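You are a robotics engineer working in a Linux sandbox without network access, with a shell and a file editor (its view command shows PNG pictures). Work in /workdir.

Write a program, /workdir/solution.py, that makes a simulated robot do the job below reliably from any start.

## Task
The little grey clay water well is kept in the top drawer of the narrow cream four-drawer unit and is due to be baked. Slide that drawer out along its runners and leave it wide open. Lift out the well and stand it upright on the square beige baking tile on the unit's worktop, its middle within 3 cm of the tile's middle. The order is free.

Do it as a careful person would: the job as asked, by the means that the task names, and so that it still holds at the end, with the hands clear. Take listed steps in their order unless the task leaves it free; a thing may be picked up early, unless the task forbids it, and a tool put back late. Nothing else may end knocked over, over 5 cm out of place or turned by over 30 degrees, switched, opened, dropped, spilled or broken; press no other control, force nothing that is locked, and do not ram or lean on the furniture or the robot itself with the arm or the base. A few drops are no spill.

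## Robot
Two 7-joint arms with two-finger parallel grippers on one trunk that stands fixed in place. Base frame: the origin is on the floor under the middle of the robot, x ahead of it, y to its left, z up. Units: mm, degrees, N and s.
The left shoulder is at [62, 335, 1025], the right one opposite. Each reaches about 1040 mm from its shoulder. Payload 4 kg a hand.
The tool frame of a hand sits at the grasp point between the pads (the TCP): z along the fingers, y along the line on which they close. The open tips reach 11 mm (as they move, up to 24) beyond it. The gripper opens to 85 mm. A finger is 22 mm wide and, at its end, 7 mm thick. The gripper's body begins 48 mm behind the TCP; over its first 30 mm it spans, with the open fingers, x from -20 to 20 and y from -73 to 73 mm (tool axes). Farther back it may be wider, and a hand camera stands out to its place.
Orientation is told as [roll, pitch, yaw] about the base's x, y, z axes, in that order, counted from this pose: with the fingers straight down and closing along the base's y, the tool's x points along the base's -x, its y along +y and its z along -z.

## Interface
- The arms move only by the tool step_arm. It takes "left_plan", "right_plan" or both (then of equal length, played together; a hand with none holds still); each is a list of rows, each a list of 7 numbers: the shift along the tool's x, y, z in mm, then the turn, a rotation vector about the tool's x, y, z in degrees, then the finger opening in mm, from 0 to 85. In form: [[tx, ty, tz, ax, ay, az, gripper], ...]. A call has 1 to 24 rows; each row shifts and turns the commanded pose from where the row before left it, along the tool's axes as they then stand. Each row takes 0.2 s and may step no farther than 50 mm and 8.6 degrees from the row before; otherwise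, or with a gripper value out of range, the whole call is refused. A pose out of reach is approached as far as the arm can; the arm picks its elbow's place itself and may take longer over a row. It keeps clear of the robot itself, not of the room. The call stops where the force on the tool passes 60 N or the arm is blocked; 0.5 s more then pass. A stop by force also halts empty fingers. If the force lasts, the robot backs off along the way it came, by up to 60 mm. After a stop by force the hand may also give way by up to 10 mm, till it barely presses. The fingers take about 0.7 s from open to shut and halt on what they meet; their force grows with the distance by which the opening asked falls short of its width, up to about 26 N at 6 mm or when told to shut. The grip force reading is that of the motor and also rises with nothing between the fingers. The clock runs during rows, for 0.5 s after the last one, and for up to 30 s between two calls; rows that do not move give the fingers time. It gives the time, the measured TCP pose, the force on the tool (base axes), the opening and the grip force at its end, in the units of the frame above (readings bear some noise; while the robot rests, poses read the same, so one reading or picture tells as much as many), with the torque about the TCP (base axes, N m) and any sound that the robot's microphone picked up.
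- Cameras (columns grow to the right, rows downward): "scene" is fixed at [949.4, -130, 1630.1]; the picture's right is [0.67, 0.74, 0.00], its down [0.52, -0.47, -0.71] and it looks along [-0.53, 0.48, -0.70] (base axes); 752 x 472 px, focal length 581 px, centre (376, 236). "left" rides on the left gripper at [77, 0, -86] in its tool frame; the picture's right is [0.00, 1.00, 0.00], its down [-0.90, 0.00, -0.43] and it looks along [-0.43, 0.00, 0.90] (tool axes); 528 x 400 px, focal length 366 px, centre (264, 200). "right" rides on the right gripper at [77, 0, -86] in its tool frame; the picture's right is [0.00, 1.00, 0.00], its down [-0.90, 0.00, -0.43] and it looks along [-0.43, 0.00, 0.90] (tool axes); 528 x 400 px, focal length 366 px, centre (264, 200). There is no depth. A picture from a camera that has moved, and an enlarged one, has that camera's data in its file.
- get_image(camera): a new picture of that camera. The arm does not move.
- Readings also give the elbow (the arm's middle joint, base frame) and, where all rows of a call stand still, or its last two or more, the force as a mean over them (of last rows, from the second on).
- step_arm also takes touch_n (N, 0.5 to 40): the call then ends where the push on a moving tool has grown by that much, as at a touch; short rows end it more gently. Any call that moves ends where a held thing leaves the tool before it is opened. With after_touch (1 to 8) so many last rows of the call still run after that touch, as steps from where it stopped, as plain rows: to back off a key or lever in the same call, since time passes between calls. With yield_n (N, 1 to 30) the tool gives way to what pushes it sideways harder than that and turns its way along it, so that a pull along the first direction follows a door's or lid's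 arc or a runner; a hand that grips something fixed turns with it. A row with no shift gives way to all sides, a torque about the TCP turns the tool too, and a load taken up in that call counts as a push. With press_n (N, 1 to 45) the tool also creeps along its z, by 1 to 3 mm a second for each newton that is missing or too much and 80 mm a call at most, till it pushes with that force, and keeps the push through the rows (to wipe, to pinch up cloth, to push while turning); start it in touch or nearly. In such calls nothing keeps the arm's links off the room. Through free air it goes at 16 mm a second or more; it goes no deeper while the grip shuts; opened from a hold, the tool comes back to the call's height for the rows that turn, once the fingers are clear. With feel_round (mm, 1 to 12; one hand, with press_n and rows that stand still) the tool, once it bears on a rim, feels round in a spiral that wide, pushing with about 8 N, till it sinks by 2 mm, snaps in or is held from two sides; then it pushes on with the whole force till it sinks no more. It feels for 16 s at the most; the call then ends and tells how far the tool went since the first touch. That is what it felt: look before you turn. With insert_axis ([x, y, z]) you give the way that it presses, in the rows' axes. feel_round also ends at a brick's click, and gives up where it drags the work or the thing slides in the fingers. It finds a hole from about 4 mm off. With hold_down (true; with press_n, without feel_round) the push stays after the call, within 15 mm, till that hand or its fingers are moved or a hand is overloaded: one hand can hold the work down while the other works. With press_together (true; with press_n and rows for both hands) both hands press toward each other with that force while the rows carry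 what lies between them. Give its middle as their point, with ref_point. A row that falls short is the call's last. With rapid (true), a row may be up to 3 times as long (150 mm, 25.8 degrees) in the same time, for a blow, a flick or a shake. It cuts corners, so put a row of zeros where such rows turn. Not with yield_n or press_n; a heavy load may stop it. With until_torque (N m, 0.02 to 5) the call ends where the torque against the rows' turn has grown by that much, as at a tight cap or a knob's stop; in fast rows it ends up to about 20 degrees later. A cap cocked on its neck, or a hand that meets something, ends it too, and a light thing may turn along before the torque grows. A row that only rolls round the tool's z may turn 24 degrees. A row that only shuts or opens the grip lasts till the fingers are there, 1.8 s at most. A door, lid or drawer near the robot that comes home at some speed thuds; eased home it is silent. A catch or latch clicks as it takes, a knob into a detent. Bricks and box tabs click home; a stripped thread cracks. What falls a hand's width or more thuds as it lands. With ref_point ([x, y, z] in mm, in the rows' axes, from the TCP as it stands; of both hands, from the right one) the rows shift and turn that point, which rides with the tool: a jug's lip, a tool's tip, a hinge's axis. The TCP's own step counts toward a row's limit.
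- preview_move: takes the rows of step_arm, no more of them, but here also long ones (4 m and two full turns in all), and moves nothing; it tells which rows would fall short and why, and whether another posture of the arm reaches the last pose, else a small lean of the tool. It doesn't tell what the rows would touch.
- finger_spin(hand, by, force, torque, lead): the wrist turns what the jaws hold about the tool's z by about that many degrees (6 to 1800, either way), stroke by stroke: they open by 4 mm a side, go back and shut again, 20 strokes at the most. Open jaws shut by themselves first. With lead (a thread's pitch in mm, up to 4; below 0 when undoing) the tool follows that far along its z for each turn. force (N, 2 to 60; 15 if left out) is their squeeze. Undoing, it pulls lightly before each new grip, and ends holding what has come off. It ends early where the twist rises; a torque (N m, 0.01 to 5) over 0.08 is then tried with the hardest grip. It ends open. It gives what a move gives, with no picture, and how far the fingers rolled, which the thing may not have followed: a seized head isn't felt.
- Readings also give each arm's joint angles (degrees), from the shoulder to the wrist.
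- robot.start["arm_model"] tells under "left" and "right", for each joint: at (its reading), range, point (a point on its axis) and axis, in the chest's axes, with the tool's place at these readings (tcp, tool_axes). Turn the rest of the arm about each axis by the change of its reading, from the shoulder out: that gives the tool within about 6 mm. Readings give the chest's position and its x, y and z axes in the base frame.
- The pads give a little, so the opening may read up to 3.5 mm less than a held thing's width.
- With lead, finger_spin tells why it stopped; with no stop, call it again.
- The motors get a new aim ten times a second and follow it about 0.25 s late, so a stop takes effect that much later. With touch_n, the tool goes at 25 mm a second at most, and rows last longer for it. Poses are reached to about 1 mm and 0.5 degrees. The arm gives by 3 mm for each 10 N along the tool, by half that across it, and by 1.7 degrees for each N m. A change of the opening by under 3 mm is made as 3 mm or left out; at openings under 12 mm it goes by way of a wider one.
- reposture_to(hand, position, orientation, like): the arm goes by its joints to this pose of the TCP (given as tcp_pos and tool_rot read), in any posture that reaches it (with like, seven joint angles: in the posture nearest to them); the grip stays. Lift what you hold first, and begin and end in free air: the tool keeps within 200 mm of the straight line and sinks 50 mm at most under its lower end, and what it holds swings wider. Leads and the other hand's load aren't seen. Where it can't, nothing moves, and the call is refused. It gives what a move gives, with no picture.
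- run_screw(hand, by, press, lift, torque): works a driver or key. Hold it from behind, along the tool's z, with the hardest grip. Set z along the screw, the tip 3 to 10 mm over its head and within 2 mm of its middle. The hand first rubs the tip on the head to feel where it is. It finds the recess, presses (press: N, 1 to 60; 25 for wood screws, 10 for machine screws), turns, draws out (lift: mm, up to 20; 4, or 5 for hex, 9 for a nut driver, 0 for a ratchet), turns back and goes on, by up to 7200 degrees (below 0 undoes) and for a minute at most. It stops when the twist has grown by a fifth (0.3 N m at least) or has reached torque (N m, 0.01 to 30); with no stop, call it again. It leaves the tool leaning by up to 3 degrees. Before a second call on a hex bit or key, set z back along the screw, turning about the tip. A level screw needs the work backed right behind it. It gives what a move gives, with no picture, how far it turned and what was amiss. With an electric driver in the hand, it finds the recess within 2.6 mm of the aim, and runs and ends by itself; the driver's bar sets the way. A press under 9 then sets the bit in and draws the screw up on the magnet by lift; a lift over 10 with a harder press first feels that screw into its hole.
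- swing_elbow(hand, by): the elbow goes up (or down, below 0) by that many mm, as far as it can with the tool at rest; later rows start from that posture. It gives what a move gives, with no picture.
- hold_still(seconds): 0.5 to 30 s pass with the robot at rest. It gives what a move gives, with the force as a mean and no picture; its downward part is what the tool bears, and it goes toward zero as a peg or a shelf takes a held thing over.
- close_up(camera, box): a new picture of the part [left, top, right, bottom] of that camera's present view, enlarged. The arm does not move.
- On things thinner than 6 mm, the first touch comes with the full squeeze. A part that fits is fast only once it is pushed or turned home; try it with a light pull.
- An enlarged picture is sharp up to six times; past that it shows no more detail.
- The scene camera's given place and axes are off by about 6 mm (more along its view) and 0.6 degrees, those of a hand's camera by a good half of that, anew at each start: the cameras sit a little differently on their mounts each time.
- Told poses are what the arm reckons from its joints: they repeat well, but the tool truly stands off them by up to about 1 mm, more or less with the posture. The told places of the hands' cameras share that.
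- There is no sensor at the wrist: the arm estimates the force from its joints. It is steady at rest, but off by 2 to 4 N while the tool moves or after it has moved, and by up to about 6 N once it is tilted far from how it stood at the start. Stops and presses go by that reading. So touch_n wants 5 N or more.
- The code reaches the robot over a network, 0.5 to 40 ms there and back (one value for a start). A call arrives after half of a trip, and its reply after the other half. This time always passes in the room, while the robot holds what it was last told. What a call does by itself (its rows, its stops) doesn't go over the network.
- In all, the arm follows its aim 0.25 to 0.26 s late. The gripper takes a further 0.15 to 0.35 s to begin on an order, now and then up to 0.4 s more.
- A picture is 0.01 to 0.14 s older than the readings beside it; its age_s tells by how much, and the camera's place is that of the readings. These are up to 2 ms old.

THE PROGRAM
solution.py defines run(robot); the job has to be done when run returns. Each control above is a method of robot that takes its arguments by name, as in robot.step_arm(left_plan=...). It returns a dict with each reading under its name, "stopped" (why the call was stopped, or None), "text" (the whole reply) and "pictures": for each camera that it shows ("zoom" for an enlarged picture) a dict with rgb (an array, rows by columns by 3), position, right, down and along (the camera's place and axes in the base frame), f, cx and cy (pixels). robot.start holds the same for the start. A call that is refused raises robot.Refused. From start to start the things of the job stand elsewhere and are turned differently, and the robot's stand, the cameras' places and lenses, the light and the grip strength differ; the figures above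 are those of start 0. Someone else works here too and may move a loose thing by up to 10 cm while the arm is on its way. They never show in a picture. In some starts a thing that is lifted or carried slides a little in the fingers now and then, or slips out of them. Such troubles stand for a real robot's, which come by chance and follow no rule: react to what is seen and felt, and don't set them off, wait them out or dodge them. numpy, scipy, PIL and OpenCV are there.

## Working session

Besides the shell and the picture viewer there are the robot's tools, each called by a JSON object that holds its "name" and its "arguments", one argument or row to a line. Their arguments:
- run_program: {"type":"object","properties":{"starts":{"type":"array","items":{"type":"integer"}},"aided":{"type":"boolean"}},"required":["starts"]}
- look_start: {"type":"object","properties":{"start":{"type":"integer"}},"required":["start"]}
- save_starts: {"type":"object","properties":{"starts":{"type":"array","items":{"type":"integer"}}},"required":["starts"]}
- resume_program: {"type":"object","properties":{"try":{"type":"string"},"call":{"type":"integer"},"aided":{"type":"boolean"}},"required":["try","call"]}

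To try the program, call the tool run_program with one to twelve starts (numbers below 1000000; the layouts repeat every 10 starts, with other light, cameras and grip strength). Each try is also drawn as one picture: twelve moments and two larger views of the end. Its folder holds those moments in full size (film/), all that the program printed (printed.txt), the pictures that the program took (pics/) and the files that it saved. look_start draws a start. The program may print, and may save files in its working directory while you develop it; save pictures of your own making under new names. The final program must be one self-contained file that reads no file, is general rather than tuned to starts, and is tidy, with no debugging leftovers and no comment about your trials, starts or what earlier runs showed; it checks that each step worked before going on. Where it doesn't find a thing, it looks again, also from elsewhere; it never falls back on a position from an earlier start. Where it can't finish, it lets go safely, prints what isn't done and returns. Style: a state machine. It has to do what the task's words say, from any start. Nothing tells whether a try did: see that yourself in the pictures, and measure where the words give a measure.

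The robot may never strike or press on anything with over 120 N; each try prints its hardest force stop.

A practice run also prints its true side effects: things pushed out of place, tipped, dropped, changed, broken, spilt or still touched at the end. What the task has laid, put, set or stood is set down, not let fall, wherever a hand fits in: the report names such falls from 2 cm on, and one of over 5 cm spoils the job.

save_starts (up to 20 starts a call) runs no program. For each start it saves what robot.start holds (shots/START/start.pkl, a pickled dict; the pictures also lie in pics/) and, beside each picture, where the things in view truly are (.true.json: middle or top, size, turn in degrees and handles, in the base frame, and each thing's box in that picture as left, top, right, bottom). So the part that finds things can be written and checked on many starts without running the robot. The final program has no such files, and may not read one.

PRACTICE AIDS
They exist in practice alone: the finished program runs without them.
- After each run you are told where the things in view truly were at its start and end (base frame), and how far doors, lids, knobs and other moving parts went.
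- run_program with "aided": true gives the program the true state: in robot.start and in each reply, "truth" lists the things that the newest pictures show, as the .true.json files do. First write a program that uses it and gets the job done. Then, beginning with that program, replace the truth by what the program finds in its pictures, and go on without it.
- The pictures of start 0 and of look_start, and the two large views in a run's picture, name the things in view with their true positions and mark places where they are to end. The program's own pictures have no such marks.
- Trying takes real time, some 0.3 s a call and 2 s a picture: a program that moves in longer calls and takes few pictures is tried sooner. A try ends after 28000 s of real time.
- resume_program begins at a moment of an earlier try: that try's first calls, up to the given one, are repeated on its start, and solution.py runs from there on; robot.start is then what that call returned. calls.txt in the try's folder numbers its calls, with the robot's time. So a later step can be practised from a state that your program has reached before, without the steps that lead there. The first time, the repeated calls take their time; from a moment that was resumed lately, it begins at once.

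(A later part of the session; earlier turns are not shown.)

```bash
cd /workdir/dev; cat p30_view.py p40_sight.py
```

```text
# ---------------------------------------------------------------- pictures

def ramp(value, low, high):
    return np.clip((value - low) / (high - low), 0.0, 1.0)


def line(start, end, count):
    return np.linspace(np.array(start, float), np.array(end, float), count)


def search(score, guess, spans, steps=9, rounds=3):
    """Coarse-to-fine grid search. score takes rows of parameters; returns the best row and its score."""
    best, spans = np.array(guess, float), np.array(spans, float)
    grid = np.stack(np.meshgrid(*[np.linspace(-1, 1, steps)] * len(best)), axis=-1).reshape(-1, len(best))
    for _ in range(rounds):
        rows = best + grid * spans
        scores = score(rows)
        best, spans = rows[np.argmax(scores)], spans * 2.5 / (steps - 1)
    return best, float(scores.max())


class View:
    """A picture with its camera. What the hand's own fingers hide is marked as unseen."""

    def __init__(self, picture, hand_pose=None, opening=85.0, mount_error=(0.0, 0.0, 0.0)):
        self.rgb = np.ascontiguousarray(picture["rgb"])
        self.position = np.array(picture["position"], float)
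        self.axes = np.column_stack([picture["right"], picture["down"], picture["along"]])
        self.focal, self.centre = picture["f"], np.array([picture["cx"], picture["cy"]]) - 0.5
        self.seen = np.ones(self.rgb.shape[:2], np.uint8)
        red, green, blue = cv2.split(np.log(cv2.GaussianBlur(self.rgb.astype(np.float32), (0, 0), 0.7) + 10))
        self.light, self.redness, self.yellowness = (red + green + blue) / 3, red - green, green - blue
        if hand_pose is not None:
            self.position += hand_pose[1] @ mount_error
            self._hide_fingers(*hand_pose, opening / 2)

    def _hide_fingers(self, tcp, tool, half):
        tip = 25.5 - 13.0 * (half / 42.5) ** 3
        for side in (-1, 1):
            pad = [(x, side * y, z) for x in (-12, 12) for y in (half - 1, half + 12) for z in (tip, tip - 44)]
            link = [(x, side * y, z) for x in (-18, 18) for y, z in
                    ((half - 1, tip - 42), (half + 32, tip - 42), (75, -60), (5, -52))]
            for part in (pad, link):
                outline = cv2.convexHull(self.project(tcp + np.array(part) @ tool.T).astype(np.int32))
                cv2.fillConvexPoly(self.seen, outline, 0)

    def project(self, points):
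        local = (np.asarray(points, float) - self.position) @ self.axes
        return np.clip(self.centre + self.focal * local[..., :2] / np.maximum(local[..., 2:], 5.0), -9999, 9999)

    def on_level(self, pixel, height):
        """Where the line of sight through the pixel meets the level plane."""
        ray = self.axes @ np.append((np.asarray(pixel) - self.centre) / self.focal, 1.0)
        return self.position + ray * (height - self.position[2]) / min(ray[2], -1e-6)

    def sample(self, image, points):
        """The values of an image of this view at a table of points, and which of the points are seen."""
        at = self.project(points).astype(np.float32)
        return (cv2.remap(image, at, None, cv2.INTER_LINEAR, borderMode=cv2.BORDER_REPLICATE),
                cv2.remap(self.seen, at, None, cv2.INTER_NEAREST) > 0)

    def contrast(self, image, high, low, scale):
        """For each row of point pairs, the share of pairs at which the image steps down by clearly more than scale."""
        (above, seen_above), (below, seen_below) = self.sample(image, high), self.sample(image, low)
        return (np.tanh((above - below) / scale) * (seen_above & seen_below)).mean(axis=1)


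def find_mount_error(view, tcp, tool):
    """How far the hand camera sits off its told place, in tool axes, from the edges of the open pads."""
    edges = [(line((11, 43.9, -25), (11, 43.9, 3), 12), (0, 0.7, 0)),  # round the pale flank of the pad
             (line((11, 49.2, -25), (11, 49.2, -9), 8), (0, -0.7, 0)),
             (line((11, 44.5, -27.5), (11, 48.5, -27.5), 8), (0, 0, 0.9)),
             (line((7, 42.1, 9), (-7, 42.1, 9), 6), (0, -0.7, 0)),  # its outline against the room
             (line((-11, 42.7, 3), (-11, 42.7, -11), 6), (0, -0.7, 0)),
             (line((11, 44.5, 6.6), (11, 48.5, 6.6), 4), (0, 0, 1.2))]
    brighter, darker = (tcp + np.vstack([(points + sign * np.array(step)) * (1, side, 1) for points, step in edges
                                         for side in (-1, 1)]) @ tool.T for sign in (1, -1))

    def score(errors):
        shifts = (errors @ tool.T)[:, None]
        return view.contrast(view.light, brighter - shifts, darker - shifts, 0.6)

    return search(score, (0, 0, 0), (12, 12, 12), steps=25, rounds=2)


def placed(points, rows):
    """The points, turned about the upright axis and shifted by each row of (x, y, degrees)."""
    angles = np.radians(rows[:, 2:3])
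    x, y, z = np.asarray(points, float).T
    return np.stack([rows[:, 0:1] + x * np.cos(angles) - y * np.sin(angles),
                     rows[:, 1:2] + x * np.sin(angles) + y * np.cos(angles), z + 0 * angles], axis=-1)


def level_grid(xs, ys, z):
    x, y = np.meshgrid(xs, ys)
    return np.stack([x, y, np.full(x.shape, z)], axis=-1)


def worktop_outline(depth):
    """Points at that depth inside the front edge and the right edge of the worktop."""
    return (line((WORKTOP_FRONT + depth, 10 - HALF_WIDTH, WORKTOP_Z), (WORKTOP_FRONT + depth, 480, WORKTOP_Z), 36),
            line((WORKTOP_FRONT + 10, depth - HALF_WIDTH, WORKTOP_Z),
                 (WORKTOP_BACK - 10, depth - HALF_WIDTH, WORKTOP_Z), 36))


def find_unit(views):
    """The unit's place (x, y, yaw), from the front right corner of the wooden worktop, and how well it fits."""
    cell = 8.0
    xs, ys = np.arange(-200, 1600, cell), np.arange(-1100, 1300, cell)
    total, count = np.zeros((2, len(ys), len(xs)), np.float32)
    for view in views:
        excess = view.redness - np.percentile(view.redness, 15)
        wood = (ramp(excess, 0.07, 0.12) * ramp(view.yellowness, 0.14, 0.2) * (excess < 0.36)).astype(np.float32)
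        wood, seen = view.sample(wood, level_grid(xs, ys, WORKTOP_Z))
        total += (2 * wood - 1) * seen
        count += seen

    def wood_at(depths, rows):
        points = placed(np.vstack([edge for depth in depths for edge in worktop_outline(depth)]), rows)
        at = ((points[..., :2] - (xs[0], ys[0])) / cell).astype(np.float32)
        return cv2.remap(total / np.maximum(count, 1), at, None, cv2.INTER_LINEAR).mean(axis=1)

    places = level_grid(np.arange(250, 1000, 25), np.arange(-700, 701, 25), 0).reshape(-1, 3)
    rough = []
    for yaw in range(-100, 101, 5):
        scores = wood_at((15, 45), places + (0, 0, yaw)) - wood_at((-35, -65), places + (0, 0, yaw))
        rough.append((scores.max(), *places[np.argmax(scores), :2], yaw))
    guess = Room(max(rough)[1:3], max(rough)[3])
    seam = line((WORKTOP_FRONT + 10, HALF_WIDTH, WORKTOP_Z), (140, HALF_WIDTH, WORKTOP_Z), 10)

    def outline_seen(view, depth):
        """Where an edge's face is turned to the camera, its lower rim is what stands out against the room."""
        facing = guess.to_unit(view.position)[:2] < (WORKTOP_FRONT, -HALF_WIDTH)
        return np.vstack([edge - UP * (WORKTOP_Z - WORKTOP_UNDER_Z) * shows
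                          for edge, shows in zip(worktop_outline(depth), facing)])

    def score(rows):
        edges = sum(view.contrast(view.redness, placed(outline_seen(view, gap), rows),
                                  placed(outline_seen(view, -gap), rows), 0.08) for view in views for gap in (4, 12))
        joint = sum(view.contrast(view.light, placed(seam + (0, gap, 0), rows), placed(seam, rows), 0.2)
                    for view in views for gap in (-7, 7))
        return edges / 2 + joint / 8

    return search(score, max(rough)[1:], (56, 56, 7), steps=17)


def find_handle(view, room):
    """The handle's place (x, y, yaw), from the steel bar against the cream front, and how well it fits.

    It is sought from where it is thought to be back to where it is with the drawer shut.
    """
    def fit_near(pulled):
        sight = room.to_unit(view.position) - (-pulled, 0, HANDLE_Z)
        across = unit(np.cross(sight, (0, 1, 0)))
        bar = line((0, -70, HANDLE_Z), (0, 70, HANDLE_Z), 20)
        ends = np.array([(0, side, 0) for side in (-1, 1) for _ in range(10)])
        near_side = unit(sight * (1, 0, 1)) * (HANDLE_THICKNESS / 2 - 1)
        rims = (0, 0, HANDLE_Z) + near_side + np.tile(line(-3 * across, 3 * across, 10), (2, 1))
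        steel = np.vstack([bar + 3.5 * across, bar - 3.5 * across, rims + ends * (HANDLE_LENGTH / 2 - 3)])
        cream = np.vstack([bar + 8.5 * across, bar - 8.5 * across, rims + ends * (HANDLE_LENGTH / 2 + 3)])
        return search(lambda rows: view.contrast(view.yellowness, placed(cream, rows), placed(steel, rows), 0.1),
                      (*room.handle(pulled)[:2], room.yaw), (36, 36, 5), steps=19)

    return max(map(fit_near, np.arange(room.pulled, -40, -60)), key=lambda found: found[1])


def find_drawer(view, room):
    """The place (x, y, yaw) of the open drawer's handle, from the inner edges of the rim, and how well they fit."""
    far = room.pulled - 30
    edges = [(line((DRAWER_INSIDE + 10, side * DRAWER_HALF_WIDTH, DRAWER_RIM_Z),
                   (far, side * DRAWER_HALF_WIDTH, DRAWER_RIM_Z), 24), (0, 2 * side, 0)) for side in (-1, 1)]
    edges += [(line((DRAWER_INSIDE, -90, DRAWER_RIM_Z), (DRAWER_INSIDE, 90, DRAWER_RIM_Z), 24), (-2, 0, 0))]
    rim, wall = (np.vstack([points + sign * np.array(step) for points, step in edges]) for sign in (1, -1))
    return search(lambda rows: view.contrast(view.light, placed(rim, rows), placed(wall, rows), 0.3),
                  (*room.handle(room.pulled)[:2], room.yaw), (12, 12, 2), steps=13)


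def find_tile(view, room):
    """The tile's place (x, y, yaw), from its pale edges against the wood, and the share of its outline that shows.

    Where the picture leaves the place open, the one nearest to where the tile was last seen is taken.
    """
    def outline(half):
        side = line((half, -TILE_SIDE / 2 + 8, TILE_Z), (half, TILE_SIDE / 2 - 8, TILE_Z), 12)
        return placed(side, np.array([(0, 0, yaw) for yaw in (0, 90, 180, 270)])).reshape(-1, 3)

    def score(rows, gaps):
        fit = np.mean([view.contrast(warmth, placed(outline(TILE_SIDE / 2 + gap), rows),
                                     placed(outline(TILE_SIDE / 2 - gap), rows), 0.08) for gap in gaps], axis=0)
        if room.tile is None:
            return fit
        return fit - 0.05 * np.tanh(np.linalg.norm(rows[:, :2] - room.tile[:2], axis=1) / 20)

    top = room.to_base(level_grid(np.arange(WORKTOP_FRONT, WORKTOP_BACK, 8), np.arange(-HALF_WIDTH, HALF_WIDTH, 8),
                                  WORKTOP_Z))
    (light, seen), (warmth, _) = (view.sample(image, top) for image in (view.light, view.redness + view.yellowness))
    if seen.sum() < 100:
        return None, 0.0
    wood = np.percentile(warmth[seen], 75)
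    warmth = view.redness + view.yellowness
    not_tile = (view.light < np.percentile(light[seen], 75) - 0.6) | (warmth < wood - 0.3)
    warmth = cv2.GaussianBlur(np.where(not_tile, wood, np.minimum(warmth, wood)).astype(np.float32), (0, 0), 1.0)
    places = top[7:-7, 7:-7].reshape(-1, 3) * (1, 1, 0)
    rows = np.vstack([places + (0, 0, room.yaw + yaw) for yaw in range(-45, 45, 6)])
    return search(lambda rows: score(rows, (2.5, 6)), rows[np.argmax(score(rows, (10,)))], (12, 12, 6))


def find_trivet(view, room):
    """The middle of the darkest round patch of the trivet's size on the worktop."""
    points = room.to_base(level_grid(np.arange(WORKTOP_FRONT, WORKTOP_BACK, 5), np.arange(-HALF_WIDTH, HALF_WIDTH, 5),
                                     LOW_THINGS_Z - 4))
    light, seen = view.sample(view.light, points)
    dark = (ramp(np.percentile(light, 75) - light, 0.4, 0.7) * seen).astype(np.float32)
    disc = cv2.getStructuringElement(cv2.MORPH_ELLIPSE, (2 * int(TRIVET_RADIUS / 5) + 1,) * 2).astype(np.float32)
    share = cv2.filter2D(dark, -1, disc / disc.sum(), borderType=cv2.BORDER_CONSTANT)
    return points[np.unravel_index(np.argmax(share), share.shape)], float(share.max())


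class WellFinder:
    """Finds the well by drawing it in trial poses and comparing the drawings with the picture's colours."""

    GRAIN, PATCH, STAMP = 0.8, 100, 54  # mm a pixel; half sizes of the patch searched and of a drawing, in pixels
    WEIGHTS = (1.0, 0.5, 1.5)  # of grass, stone and timber

    def __init__(self, view, room):
        self.view, self.room = view, room
        red, yellow = view.redness, view.yellowness
        self.grass = ramp(yellow - 3 * red, 0.4, 0.9) * ramp(yellow, 0.45, 0.75) * view.seen
        self.timber = ramp(red, 0.40, 0.52) * ramp(yellow - 0.4 * red, 0.0, 0.15) * view.seen
        self.grey = 1 - ramp(np.abs(red - 0.17) + np.abs(yellow - 0.16), 0.2, 0.35)

    def find(self):
        """The well that fits best, or None."""
        best_score, best = 0.0, None
        for pixel, floor in self.seeds():
            score, well = self.fit(pixel, floor)
            if score > best_score and well.fit > 0.3:
                best_score, best = score, well
            if well.fit > 0.5:
                break
        return best

    def seeds(self):
        """Pixels and floor heights of the likeliest spots of green or red-brown."""
        for image in (self.grass, self.timber):
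            spots = cv2.dilate((image > 0.5).astype(np.uint8), np.ones((5, 5), np.uint8))
            _, _, stats, middles = cv2.connectedComponentsWithStats(spots)
            by_size = [index for index in np.argsort(-stats[1:, cv2.CC_STAT_AREA]) + 1
                       if stats[index, cv2.CC_STAT_AREA] > 45]
            floors = [(middles[index], self.room.floor_seen(self.view, middles[index])) for index in by_size]
            yield from [(pixel, floor) for pixel, floor in floors if floor is not None][:2]

    def fit(self, pixel, floor):
        """The score and pose that fit best near the pixel."""
        middle = self.view.on_level(pixel, floor + 12)
        poses = [(yaw, 0, 0) for yaw in range(0, 180, 15)]
        poses += [(yaw, LYING_TILT, roll) for yaw in range(0, 360, 20) for roll in (60, 90, 120)]
        for yaw_step, roll_step in ((6, 12), (2, 6), (0, 0)):
            score, fit, middle, (yaw, tilt, roll) = self.match(middle, floor, poses)
            middle_pixel = self.view.project(middle - UP * 12)
            floor = self.room.floor_seen(self.view, middle_pixel) or floor
            middle = self.view.on_level(self.view.project(middle), floor + 12)
            poses = [(yaw + a * yaw_step, tilt, roll + b * roll_step)
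                     for a in range(-2, 3) for b in ((-1, 0, 1) if tilt else (0,))]
        well = self.posed(middle, floor, (yaw, tilt, roll))
        well.fit = fit
        return score, well

    @staticmethod
    def posed(middle, floor, pose):
        yaw, tilt, roll = pose
        axes = turn(UP, yaw) @ turn([0, 1, 0], tilt) @ turn(UP, roll)
        base = middle - 15 * axes[:, 2]
        return Well(np.array([*base[:2], floor + DISC_RADIUS * np.sin(np.radians(tilt))]), axes, floor)

    def match(self, middle, floor, poses):
        """Slides a drawing of each pose over the picture round the point; returns the best match."""
        centre = self.view.project(middle + UP * 10)
        scale = (middle - self.view.position) @ self.view.axes[:, 2] / self.view.focal / self.GRAIN
        warp = np.column_stack([scale * np.eye(2), self.PATCH - scale * centre])
        grass, grey, timber, light, seen = (
            cv2.warpAffine(image.astype(np.float32), warp, (2 * self.PATCH + 1,) * 2)
            for image in (self.grass, self.grey, self.timber, self.view.light, self.view.seen))
        stone = grey * ramp(np.percentile(light, 80) - light, 0.1, 0.35)
        evidence = np.dstack([(2 * image - 1) * weight * seen
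                              for image, weight in zip((grass, stone, timber), self.WEIGHTS)]).astype(np.float32)
        matches = []
        for pose in poses:
            drawing = self.draw(self.posed(middle, floor, pose), centre, scale)
            _, score, _, at = cv2.minMaxLoc(cv2.matchTemplate(evidence, drawing, cv2.TM_CCORR))
            matches.append((score, score / max((drawing * self.WEIGHTS).sum(), 1), at, pose))
        score, fit, at, pose = max(matches)
        shift = (np.array(at) + self.STAMP - self.PATCH) / scale
        return score, fit, self.view.on_level(self.view.project(middle) + shift, floor + 12), pose

    def draw(self, well, centre, scale):
        """The well as the camera would see it: one layer each for grass, stone and timber."""
        drawing = np.zeros((2 * self.STAMP + 1, 2 * self.STAMP + 1, 3), np.uint8)
        angles = np.linspace(0, 2 * np.pi, 16, endpoint=False)

        def pixels(points):
            at = (self.view.project(well.base + np.array(points) @ well.axes.T) - centre) * scale + self.STAMP
            return np.round(at * 16).astype(np.int32)

        def drum(radius, heights, colour):
            rims = [np.column_stack([radius * np.cos(angles), radius * np.sin(angles), z + 0 * angles]) for z in heights]
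            cv2.fillConvexPoly(drawing, cv2.convexHull(pixels(np.vstack(rims))), colour, shift=4)

        def rod(start, end, thickness, colour):
            cv2.line(drawing, *map(tuple, pixels([start, end]).tolist()), colour, round(thickness / self.GRAIN), shift=4)

        height = (self.view.position - well.base) @ well.axes[:, 2]
        parts = [lambda: drum(DISC_RADIUS - 0.5, (0, 2), (1, 0, 0)),
                 lambda: drum(RING_RADIUS - 0.5, (2, RING_HEIGHT), (0, 1, 0)),
                 lambda: drum(BORE_RADIUS, (RING_HEIGHT,), (0, 0, 0)) if height > RING_HEIGHT else None,
                 lambda: [rod((x, 0, RING_HEIGHT + 2), (x, 0, BAR_HEIGHT), 3.2, (0, 0, 1))
                          for x in (-POST_OFFSET, POST_OFFSET)],
                 lambda: rod((-POST_OFFSET - 1, 0, BAR_HEIGHT), (POST_OFFSET + 1, 0, BAR_HEIGHT), 3.2, (0, 0, 1)),
                 lambda: rod((-3, 0, BAR_HEIGHT), (3, 0, BAR_HEIGHT), 6.4, (0, 0, 0))]
        for part in parts if height > 0 else parts[::-1]:
            part()
        return drawing.astype(np.float32)
```

```bash
cd /workdir/dev; cat p50_rig.py dbg.py build.sh
```

```text
# ---------------------------------------------------------------- the robot

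class Setback(Exception):
    """A step did not go as planned."""


class NoRoute(Setback):
    """No free way to a posture was found; the arm has not moved."""


class Rig:
    """The robot's controls and readings, in base-frame poses."""

    def __init__(self, robot):
        self.robot, self.reading = robot, robot.start
        self.arms = {hand: Arm(robot.start, hand) for hand in HANDS}
        self.opening = {hand: FULL_OPENING for hand in HANDS}
        self.mounts = {hand: (np.zeros(3), 0.35) for hand in HANDS}  # each camera's error and how sure that is

    def pose(self, hand):
        spin = Rotation.from_euler("xyz", self.reading[hand + "_tool_rot"], degrees=True)
        return np.array(self.reading[hand + "_tcp_pos"], float), spin.as_matrix() @ FINGERS_DOWN

    def joints(self):
        return {hand: np.array(self.reading[hand + "_joint angles"], float) for hand in HANDS}

    def width(self, hand):
        return self.reading[hand + "_width"]

    def call(self, control, **arguments):
        try:
            reply = getattr(self.robot, control)(**arguments)
        except self.robot.Refused as refusal:
            raise Setback(f"{control} was refused: {refusal}") from refusal
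        self.reading = {**self.reading, **reply}
        return reply

    def glide(self, hand, way, step=25.0, start=None, **options):
        """Runs the tool straight through the poses; returns why it was stopped, or None.

        The rows count from the pose last commanded, which under load is not the one measured: give it as start.
        """
        position, rotation = start = start or self.pose(hand)
        rows = []
        for next_position, next_rotation in along_way(start, way, step, 6.0):
            spin = np.degrees(rotation.T @ rotation_error(rotation, next_rotation))
            rows.append([*map(float, rotation.T @ (next_position - position)), *map(float, spin), self.opening[hand]])
            position, rotation = next_position, next_rotation
        for first in range(0, len(rows), 24):
            stopped = self.call("step_arm", **{hand + "_plan": rows[first:first + 24]}, **options)["stopped"]
            if stopped:
                return stopped
        return None

    def grip(self, hand, opening):
        self.opening[hand] = float(opening)
        self.call("step_arm", **{hand + "_plan": [[0.0] * 6 + [float(opening)]]})
        return self.width(hand)

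    def swing(self, hand, goal):
        """Goes to the posture joint by joint, in legs short enough for the way to be the planned one."""
        start = self.joints()[hand]
        legs = int(np.abs(goal - start).max() / 60) + 1
        for leg in range(1, legs + 1):
            q = start + (goal - start) * leg / legs
            position, rotation = self.arms[hand].pose(q)
            angles = Rotation.from_matrix(rotation @ FINGERS_DOWN).as_euler("xyz", degrees=True)
            reply = self.call("reposture_to", hand=hand, position=position.tolist(), orientation=angles.tolist(),
                              like=q.tolist())
            if reply["stopped"] or np.linalg.norm(self.pose(hand)[0] - position) > 15:
                raise Setback(f"the {hand} arm did not reach its posture: {reply['stopped']}")

    def wrap(self, picture, camera):
        if camera not in HANDS:
            return View(picture)
        return View(picture, self.pose(camera), self.width(camera), self.mounts[camera][0])

    def view(self, camera, picture=None):
        """A new picture, unless one is given. Open fingers in it serve to calibrate a hand's camera."""
        picture = picture or self.call("get_image", camera=camera)["pictures"][camera]
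        if camera in HANDS and self.width(camera) > FULL_OPENING - 1 and self.mounts[camera][1] < 0.75:
            found = find_mount_error(View(picture), *self.pose(camera))
            self.mounts[camera] = max(self.mounts[camera], found, key=lambda entry: entry[1])
        return self.wrap(picture, camera)

    def close_up(self, camera, view, pixel, radius):
        size = np.array(view.seen.shape[::-1])
        box = np.concatenate([np.maximum(pixel - radius, 0), np.minimum(pixel + radius, size)]).astype(int)
        return self.wrap(self.call("close_up", camera=camera, box=box.tolist())["pictures"]["zoom"], camera)


import time as _time
np.set_printoptions(precision=1,suppress=True,linewidth=200)
def log(*a):
    with open('log.txt','a') as f: print(*a,file=f)
_call=Rig.call
def call(self,control,**a):
    try: rep=_call(self,control,**a)
    except Setback as e:
        log('   REFUSED',e); raise
    if control in('step_arm','reposture_to'):
        h=a.get('hand') or ('left' if 'left_plan' in a else 'right')
        log('     ',control[:4],h[0],rep['t'],rep[h+'_tcp_pos'],'F',rep[h+'_force'],'w',rep[h+'_width'],'q',np.round(rep[h+'_joint angles']).astype(int),('dq %.0f'%np.abs(np.array(a['like'])-rep[h+'_joint angles']).max()) if 'like' in a else '',('STOP '+rep['stopped'][:130]) if rep['stopped'] else '')
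    else: log('     ',control,a)
    return rep
Rig.call=call
def _wrap(cls,name,fmt):
    fn=getattr(cls,name) if cls else globals()[name]
    def w(*a,**k):
        t=_time.process_time()
        try: r=fn(*a,**k)
        except Setback as e:
            log(name,'SETBACK',e); raise
        log(name,fmt(r,*a),'(%.1fs)'%(_time.process_time()-t)); return r
    if cls: setattr(cls,name,w)
    else: globals()[name]=w
for _s in State:
    if _s is not State.DONE: _wrap(Job,_s.name.lower(),lambda r,j:'==> '+r.name)
for _n in('find_unit','find_handle','find_drawer','find_tile','find_trivet','find_mount_error'): _wrap(None,_n,lambda r,*a:f'{r[0]} {r[1]:.2f}')
_wrap(WellFinder,'fit',lambda r,f,*a:f'score {r[0]:.0f} fit {r[1].fit:.2f} base {r[1].base} unit {f.room.to_unit(r[1].base)} upright {r[1].upright} yaw {bearing(r[1].axes[:,0 if r[1].upright else 2]):.0f}')
_tr=lambda tr,pl,*a:None if tr is None else f"{tr.hand} tilt {tr.grasp.tilt} op {tr.grasp.opening} az {(bearing(tr.grasp.rotation[:,2])-pl.room.yaw+180)%360-180:.0f} top {tr.grasp.up_in_tool[0]>0} skew {tr.grasp.skew:.0f} gm {tr.grasp.margin:.1f} to {pl.room.to_unit(tr.spot)} az {tr.towards-pl.room.yaw:.0f} lean {tr.lean} m {tr.margin:.1f}"
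_wrap(Planner,'transfer',_tr); _wrap(Planner,'redirect',_tr); _wrap(Planner,'retreat',lambda r,*a:r)
_wrap(Planner,'pull',lambda r,*a:r); _wrap(Planner,'route',lambda r,*a:r and len(r))
#!/bin/bash
cd /workdir/dev; cat p00_head.py p10_geom.py p20_plan.py p30_view.py p40_sight.py p50_rig.py p60_job.py "$@" > ../solution.py; python -c "exec(open('../solution.py').read())" && wc -l ../solution.py
```

```bash
cd /workdir/dev; cat p60_job.py
```

```text
# ---------------------------------------------------------------- the job

class State(Enum):
    LOCATE_UNIT = "finding the drawer unit"
    LOCATE_TILE = "finding the tile"
    LOCATE_HANDLE = "finding the handle"
    GRIP_HANDLE = "gripping the handle"
    PULL = "pulling the drawer"
    LOCATE_WELL = "finding the well"
    PLAN = "choosing a grasp"
    REACH = "reaching for the well"
    GRASP = "grasping the well"
    CARRY = "carrying the well"
    AIM = "aiming at the tile"
    SET_DOWN = "setting the well down"
    STAND_BACK = "standing back"
    DONE = "done"


MOST_VISITS, MOST_SETBACKS = 14, 10
WIDE_OPEN = 0.85 * DRAWER_TRAVEL
CLOSE_ENOUGH = 18.0  # of the 30 mm that the well may stand off the tile's middle
ALL_ROUND = range(0, 360, 30)


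class Job:
    """The state machine. Each state is the method of that name, and returns the next state."""

    def __init__(self, robot):
        self.rig = Rig(robot)
        self.room = Room((5000.0, 0.0), 0.0)  # out of everything's way until the unit is found
        self.planner = Planner(self.rig.arms, self.room)
        self.start_views = {camera: self.rig.view(camera, picture)
                            for camera, picture in robot.start["pictures"].items()}
        self.visits = Counter()
        self.unit_found = self.drawer_out = self.holding = False
        self.hand = HANDS[0]  # the one at work
        self.working_at = None  # "handle" or "well" while that hand is not in free air
        self.pull_plan = self.transfer = self.well = self.last_place = None

    def run(self):
        state, setbacks = State.LOCATE_UNIT, 0
        while state is not State.DONE and self.visits[state] < MOST_VISITS and setbacks < MOST_SETBACKS:
            self.visits[state] += 1
            try:
                state = getattr(self, state.name.lower())()
            except Setback as setback:
                print(f"While {state.value}: {setback}.")
                setbacks += 1
                state = self.recover()
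        if state is not State.DONE:
            self.let_go()
        self.report()

    def first_open_step(self):
        if not self.unit_found:
            return State.LOCATE_UNIT
        if self.room.tile is None:
            return State.LOCATE_TILE
        if not self.drawer_out:
            return State.LOCATE_HANDLE
        return State.LOCATE_WELL if self.well is None else State.PLAN

    # ------------------------------------------------------------ states

    def locate_unit(self):
        views = list(self.start_views.values())
        if self.visits[State.LOCATE_UNIT] > 1:
            towards = (0, 35, -35)[self.visits[State.LOCATE_UNIT] % 3]
            for hand in HANDS:
                self.travel(hand, self.planner.rest_posture(hand, 45, towards))
            views = [self.rig.view(camera) for camera in ("scene", *HANDS)]
        place, fit = find_unit(views)
        if fit < 0.6:
            raise Setback("the worktop's corner is not in the pictures")
        self.room.origin[:2], self.room.yaw, self.unit_found = place[:2], place[2], True
        return self.first_open_step()

    def locate_tile(self):
        def views():
            if self.visits[State.LOCATE_TILE] == 1:
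                yield self.start_views["scene"]
            yield self.rig.view("scene")
            for u in (300, 150, 450):
                if self.go_and_face((u, 0, WORKTOP_Z), 420, (38, 50, 62), ALL_ROUND):
                    yield self.rig.view(self.hand)

        for view in views():
            if self.see_tile(view):
                trivet, darkness = find_trivet(view, self.room)
                self.room.trivet = trivet if darkness > 0.4 else self.room.trivet
                return self.first_open_step()
        raise Setback("no tile is seen on the worktop")

    def locate_handle(self):
        room = self.room
        plan = self.pull_plan = self.planner.pull(self.rig.joints())
        if plan is None:
            raise Setback("neither hand can reach the handle")
        self.put_to_work(plan.hand, plan.posture, FULL_OPENING)
        place, fit = find_handle(self.rig.view(plan.hand), room)
        in_position = fit >= 0.5
        if not in_position and self.go_and_face((-room.pulled, 0, HANDLE_Z), 300, (50, 62), (-30, 0, 30)):
            place, fit = find_handle(self.rig.view(self.hand), room)
        if fit < 0.45:
            self.unit_found = room.pulled > 0
            raise Setback("the handle is not where the worktop says")
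        shift = np.linalg.norm(place[:2] - room.handle(room.pulled)[:2])
        in_position &= shift < 4 and abs(place[2] - room.yaw) < 1.5
        if room.pulled > 0:
            room.pulled = max(0.0, -room.to_unit([*place[:2], 0])[0])
        else:
            room.origin[:2], room.yaw = place[:2], place[2]
        return State.GRIP_HANDLE if in_position else State.LOCATE_HANDLE

    def grip_handle(self):
        self.working_at = "handle"
        self.rig.opening[self.hand] = HANDLE_OPENING
        self.glide([self.on_handle(self.room.pulled, back=40)])
        self.glide([self.on_handle(self.room.pulled)], step=8, touch_n=10)
        if abs(self.rig.grip(self.hand, 0) - HANDLE_THICKNESS) > 4:
            raise Setback("the fingers did not shut on the bar")
        return State.PULL

    def pull(self):
        """Eases the drawer off its catch and draws it out, each stroke starting in line with where the bar is."""
        room, hand, goal = self.room, self.hand, self.pull_plan.distance

        def bar():
            position, rotation = self.rig.pose(hand)
            return room.to_unit(position + HANDLE_DEPTH * rotation[:, 2])

        aim, asked, stopped = self.on_handle(room.pulled), room.pulled, None
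        stroke, step = 40, 5
        while asked < goal and not stopped:
            asked = min(goal, asked + stroke)
            position, rotation = self.on_handle(asked)
            _, sideways, height = bar()
            start, aim = aim, (position + room.left * sideways + UP * (height - HANDLE_Z), rotation)
            stopped = self.rig.glide(hand, [aim], step=step, start=start)
            if self.rig.width(hand) < HANDLE_THICKNESS / 2:
                stopped = "the bar left the fingers"
            room.pulled = max(0.0, -bar()[0])
            stroke, step = 100, 12
        if stopped and room.pulled < goal - 20:
            raise Setback(stopped)
        self.withdraw()
        self.drawer_out = room.pulled > WIDE_OPEN or self.visits[State.PULL] >= 3
        return self.first_open_step()

    def locate_well(self):
        """Looks where the well was last known to be, then over the whole drawer and the worktop."""
        room = self.room
        middle = (DRAWER_INSIDE - room.pulled) / 2 + 40
        lookouts = [((middle, 0, DRAWER_FLOOR_Z), 400, (18, 28), (-90, 90)),
                    ((middle, 0, DRAWER_FLOOR_Z), 400, (18, 28), (-120, -60, 60, 120)),
                    ((10, 0, DRAWER_FLOOR_Z), 320, (45, 55), (-30, 0, 30)),
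                    ((150 - room.pulled, 0, DRAWER_FLOOR_Z), 320, (18, 28), ALL_ROUND),
                    ((120, 60, WORKTOP_Z), 400, (28, 38, 50), ALL_ROUND),
                    ((380, 0, WORKTOP_Z), 360, (50, 62), ALL_ROUND),
                    ((70, 260, WORKTOP_Z), 330, (18, 28, 38), ALL_ROUND)]
        if self.last_place is not None:
            lookouts.sort(key=lambda lookout: np.linalg.norm(room.to_base(lookout[0]) - self.last_place))
            self.well = self.see_well(self.hand)
        for lookout in lookouts:
            if self.well is None and self.go_and_face(*lookout):
                self.well = self.see_well(self.hand)
        if self.well is None:
            raise Setback("the well is neither in the drawer nor on the worktop")
        self.last_place = self.well.base
        return State.PLAN

    def plan(self):
        """Straight to the tile if there is room for it; else by way of a spare spot, for a better grasp."""
        if self.well_is_placed():
            return State.STAND_BACK
        well, joints, tile = self.well, self.rig.joints(), [self.room.tile_middle()]
        direct = self.planner.transfer(well, tile, joints, LEAST_MARGIN)
        if direct is None or (direct.margin < 2 * LEAST_MARGIN and well.floor < WORKTOP_UNDER_Z):
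            direct = direct or self.planner.transfer(well, tile, joints, 0.0)
            spots = [spot for spot in self.room.spare_spots()
                     if np.linalg.norm(spot - well.base) > 20 or not well.upright]
            staged = self.planner.transfer(well, spots, joints, -LEAST_MARGIN)
            if direct is None or (staged is not None and staged.margin > direct.margin + LEAST_MARGIN):
                direct = staged
        self.transfer = direct
        if self.transfer is None:
            self.planner.failed_grasps.clear()
            raise Setback("no hand can take the well where it is")
        return State.REACH

    def reach(self):
        """Goes in by stages and looks at each, following the well if it is a little off."""
        grasp = self.transfer.grasp
        self.put_to_work(self.transfer.hand, self.transfer.posture, grasp.opening)
        for standoff in (HOVER, HOVER / 2 - 3, None):
            seen = self.see_well(self.hand)
            if seen is None and self.working_at:
                raise Setback("the well is no longer in front of the hand")
            if seen is not None:
                expected, self.well, self.last_place = self.well, seen, seen.base
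                if not seen.is_like(expected):
                    self.withdraw()
                    return State.PLAN
                grasp.position = grasp.position + seen.base - expected.base
            if standoff is not None:
                way = [] if self.working_at else [self.room.out_from_under(*grasp.backed(standoff))]
                self.working_at = "well"
                self.glide(way + [grasp.backed(standoff)], step=15)
        return State.GRASP

    def grasp(self):
        grasp = self.transfer.grasp
        self.planner.failed_grasps.append(grasp)
        self.rig.glide(self.hand, [grasp.backed(0)], step=4, touch_n=8)
        if np.linalg.norm(self.rig.pose(self.hand)[0] - grasp.position) > 6:
            raise Setback("the fingers met something on their way in")
        if abs(self.rig.grip(self.hand, 0) - 2 * RING_RADIUS) > 5:
            raise Setback("the fingers did not shut on the stone ring")
        self.planner.failed_grasps.pop()
        self.holding, self.well = True, None
        return State.CARRY

    def carry(self):
        way = carry_way(self.room, self.rig.pose(self.hand), self.transfer.end, self.transfer.grasp.base_in_tool)
        self.glide(way[:3], step=15)
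        self.glide(way[3:-1], step=20)
        return State.AIM if self.transfer.spot[2] == TILE_Z else State.SET_DOWN

    def aim(self):
        """Looks for the tile under the held well, then from higher up and from the scene camera."""
        position, rotation = self.rig.pose(self.hand)
        seen = self.see_tile(self.rig.view(self.hand))
        if not seen:
            self.glide([(position + UP * 50 - 60 * rotation[:, 2], rotation)])
            seen = self.see_tile(self.rig.view(self.hand)) or self.see_tile(self.rig.view("scene"))
            self.glide([(position, rotation)])
        if not seen:
            self.room.tile = None
            return self.redirect()
        if np.linalg.norm(self.room.tile_middle() - self.transfer.spot) > 5 and self.visits[State.AIM] < 10:
            return self.redirect()
        return State.SET_DOWN

    def set_down(self):
        """Lowers the well till it is felt to stand, lets go, draws back and looks at it."""
        position, rotation = self.transfer.end
        self.rig.glide(self.hand, [(position - UP * 6, rotation)], step=2.5, touch_n=6)
        self.check_hold()
        if self.rig.pose(self.hand)[0][2] > position[2] + 10 and self.rig.width(self.hand) > RING_RADIUS:
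            self.rig.glide(self.hand, [(position - UP * 6, rotation)], step=1.5, touch_n=8)
        self.rig.grip(self.hand, WIDE_OPENING)
        self.holding, self.last_place = False, self.transfer.spot
        self.withdraw()
        return self.first_open_step()

    def stand_back(self):
        """Parks the arm, and makes sure from the scene camera that nothing has moved since."""
        self.travel(self.hand, self.planner.parked[self.hand])
        view = self.rig.view("scene")
        tile, fit = find_tile(view, self.room)
        well = self.well_in("scene", view) if fit > 0.6 else None
        if well is not None and self.visits[State.STAND_BACK] < 3 and np.linalg.norm(well.base[:2] - tile[:2]) > 26:
            raise Setback("the well is off the tile's middle")
        return State.DONE

    # ------------------------------------------------------------ setbacks and the end

    def recover(self):
        """Frees the hand, unless it still holds the well, and picks the state to go on from."""
        try:
            if self.holding:
                return self.redirect()
            self.well = None
            self.withdraw()
        except Setback as setback:
            print(f"While recovering: {setback}.")
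        return State.CARRY if self.holding else self.first_open_step()

    def let_go(self):
        """Lowers a held well onto what is under it, and takes the hand away."""
        try:
            if self.holding:
                position, rotation = self.rig.pose(self.hand)
                base = position + rotation @ self.transfer.grasp.base_in_tool
                drop = base[2] - self.room.floor_under(base) + 6
                self.rig.glide(self.hand, [(position - UP * drop, rotation)], step=4, touch_n=6)
                self.holding = False
            self.withdraw()
            self.travel(self.hand, self.planner.parked[self.hand])
        except Setback as setback:
            print(f"While letting go: {setback}.")

    def report(self):
        if self.room.pulled > WIDE_OPEN:
            print(f"The drawer is out by {self.room.pulled:.0f} mm.")
        else:
            print("Not done: the drawer is not wide open.")
        if self.well_is_placed():
            print(f"The well stands {self.well_offset():.0f} mm from the tile's middle.")
        else:
            print("Not done: the well is not seen standing on the middle of the tile.")

    # ------------------------------------------------------------ looking

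    def see_tile(self, view):
        """Takes the tile's place from the picture if it shows; a new place needs more proof than the old one."""
        place, fit = find_tile(view, self.room)
        known = fit > 0.28 and self.room.tile is not None and np.linalg.norm(place[:2] - self.room.tile[:2]) < 25
        if known or fit > 0.42:
            self.room.tile = place
        return known or fit > 0.42

    def see_well(self, hand):
        """Looks for the well with that hand's camera, and notes the tile and the drawer's walls where they show."""
        view = self.rig.view(hand)
        self.see_tile(view)
        if self.last_place is None:
            place, fit = find_drawer(view, self.room)
            if fit > 0.5:
                self.room.line_up(place)
        return self.well_in(hand, view)

    def well_in(self, camera, view):
        """The well in the picture, or None. Far spots are looked at enlarged."""
        finder = WellFinder(view, self.room)
        for pixel, floor in finder.seeds():
            pixels_a_mm = view.focal / np.linalg.norm(view.on_level(pixel, floor) - view.position)
            if pixels_a_mm > 1.7:
                return finder.find()
            well = WellFinder(self.rig.close_up(camera, view, pixel, 65 * pixels_a_mm), self.room).find()
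            if well is not None:
                return well
        return None

    def well_offset(self):
        return float(np.linalg.norm(self.well.base[:2] - self.room.tile[:2]))

    def well_is_placed(self):
        return (self.well is not None and self.room.tile is not None and self.well.upright
                and self.well_offset() < CLOSE_ENOUGH)

    def go_and_face(self, target, distance, tilts, bearings):
        """Brings a hand's camera to face a point of the unit's frame; False if no arm can."""
        options = self.planner.viewpoints(self.room.to_base(target), distance, tilts, bearings, self.rig.joints())
        for hand, posture in options[:3]:
            try:
                self.put_to_work(hand, posture, FULL_OPENING)
                return True
            except NoRoute:
                continue
        return False

    # ------------------------------------------------------------ moving

    def on_handle(self, pulled, back=0.0):
        return handle_pose(self.room, pulled, self.pull_plan.side, self.pull_plan.last_tilt, back)

    def glide(self, way, **options):
        stopped = self.rig.glide(self.hand, way, **options)
        if self.holding:
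            self.check_hold()
        if stopped:
            raise Setback(stopped)

    def check_hold(self):
        if self.rig.width(self.hand) < 2.5:
            self.holding, self.last_place = False, self.rig.pose(self.hand)[0]
            self.rig.call("hold_still", seconds=2)
            raise Setback("the well slipped out of the fingers")

    def redirect(self):
        """Sends the held well on to the tile as it now lies, or else to a spare spot."""
        q = self.rig.joints()[self.hand]
        transfer = None if self.room.tile is None else self.planner.redirect(self.transfer, [self.room.tile_middle()], q)
        transfer = transfer or self.planner.redirect(self.transfer, self.room.spare_spots(), q)
        if transfer is None:
            raise Setback("the hand can reach no place to stand the well")
        self.transfer = transfer
        return State.CARRY

    def withdraw(self):
        """Opens the hand just enough and takes it from the handle or the well into free air."""
        hand, working_at = self.hand, self.working_at
        if working_at == "handle":
            self.rig.grip(hand, HANDLE_RELEASE)
            self.glide(leave_handle(*self.rig.pose(hand)))
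        elif working_at == "well":
            if self.rig.opening[hand] == 0:
                self.rig.grip(hand, self.transfer.grasp.opening)
            position, rotation = self.rig.pose(hand)
            distance = self.planner.retreat(hand, self.rig.joints()[hand], self.rig.opening[hand])
            back = position - distance * rotation[:, 2], rotation
            self.glide([back] + way_up(self.room, back), step=15)
        self.working_at = None

    def travel(self, hand, posture):
        joints = self.rig.joints()
        if np.abs(joints[hand] - posture).max() < 0.3:
            return
        route = self.planner.route(hand, joints[hand], posture, self.rig.width(hand), joints[other_than(hand)])
        if route is None:
            raise NoRoute(f"the {hand} arm has no free way")
        for goal in route:
            self.rig.swing(hand, goal)

    def put_to_work(self, hand, posture, opening):
        """Parks the other arm and brings this one to the posture, with the fingers open so far."""
        self.withdraw()
        other, parked = other_than(hand), self.planner.parked
        if np.abs(self.rig.joints()[other] - parked[other]).max() > 8:
            try:
                self.travel(other, parked[other])
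            except NoRoute:
                self.travel(hand, parked[hand])
                self.travel(other, parked[other])
        self.hand = hand
        if opening < self.rig.opening[hand]:
            self.rig.grip(hand, opening)
        self.travel(hand, posture)
        if opening > self.rig.opening[hand]:
            self.rig.grip(hand, opening)


def run(robot):
    Job(robot).run()
```

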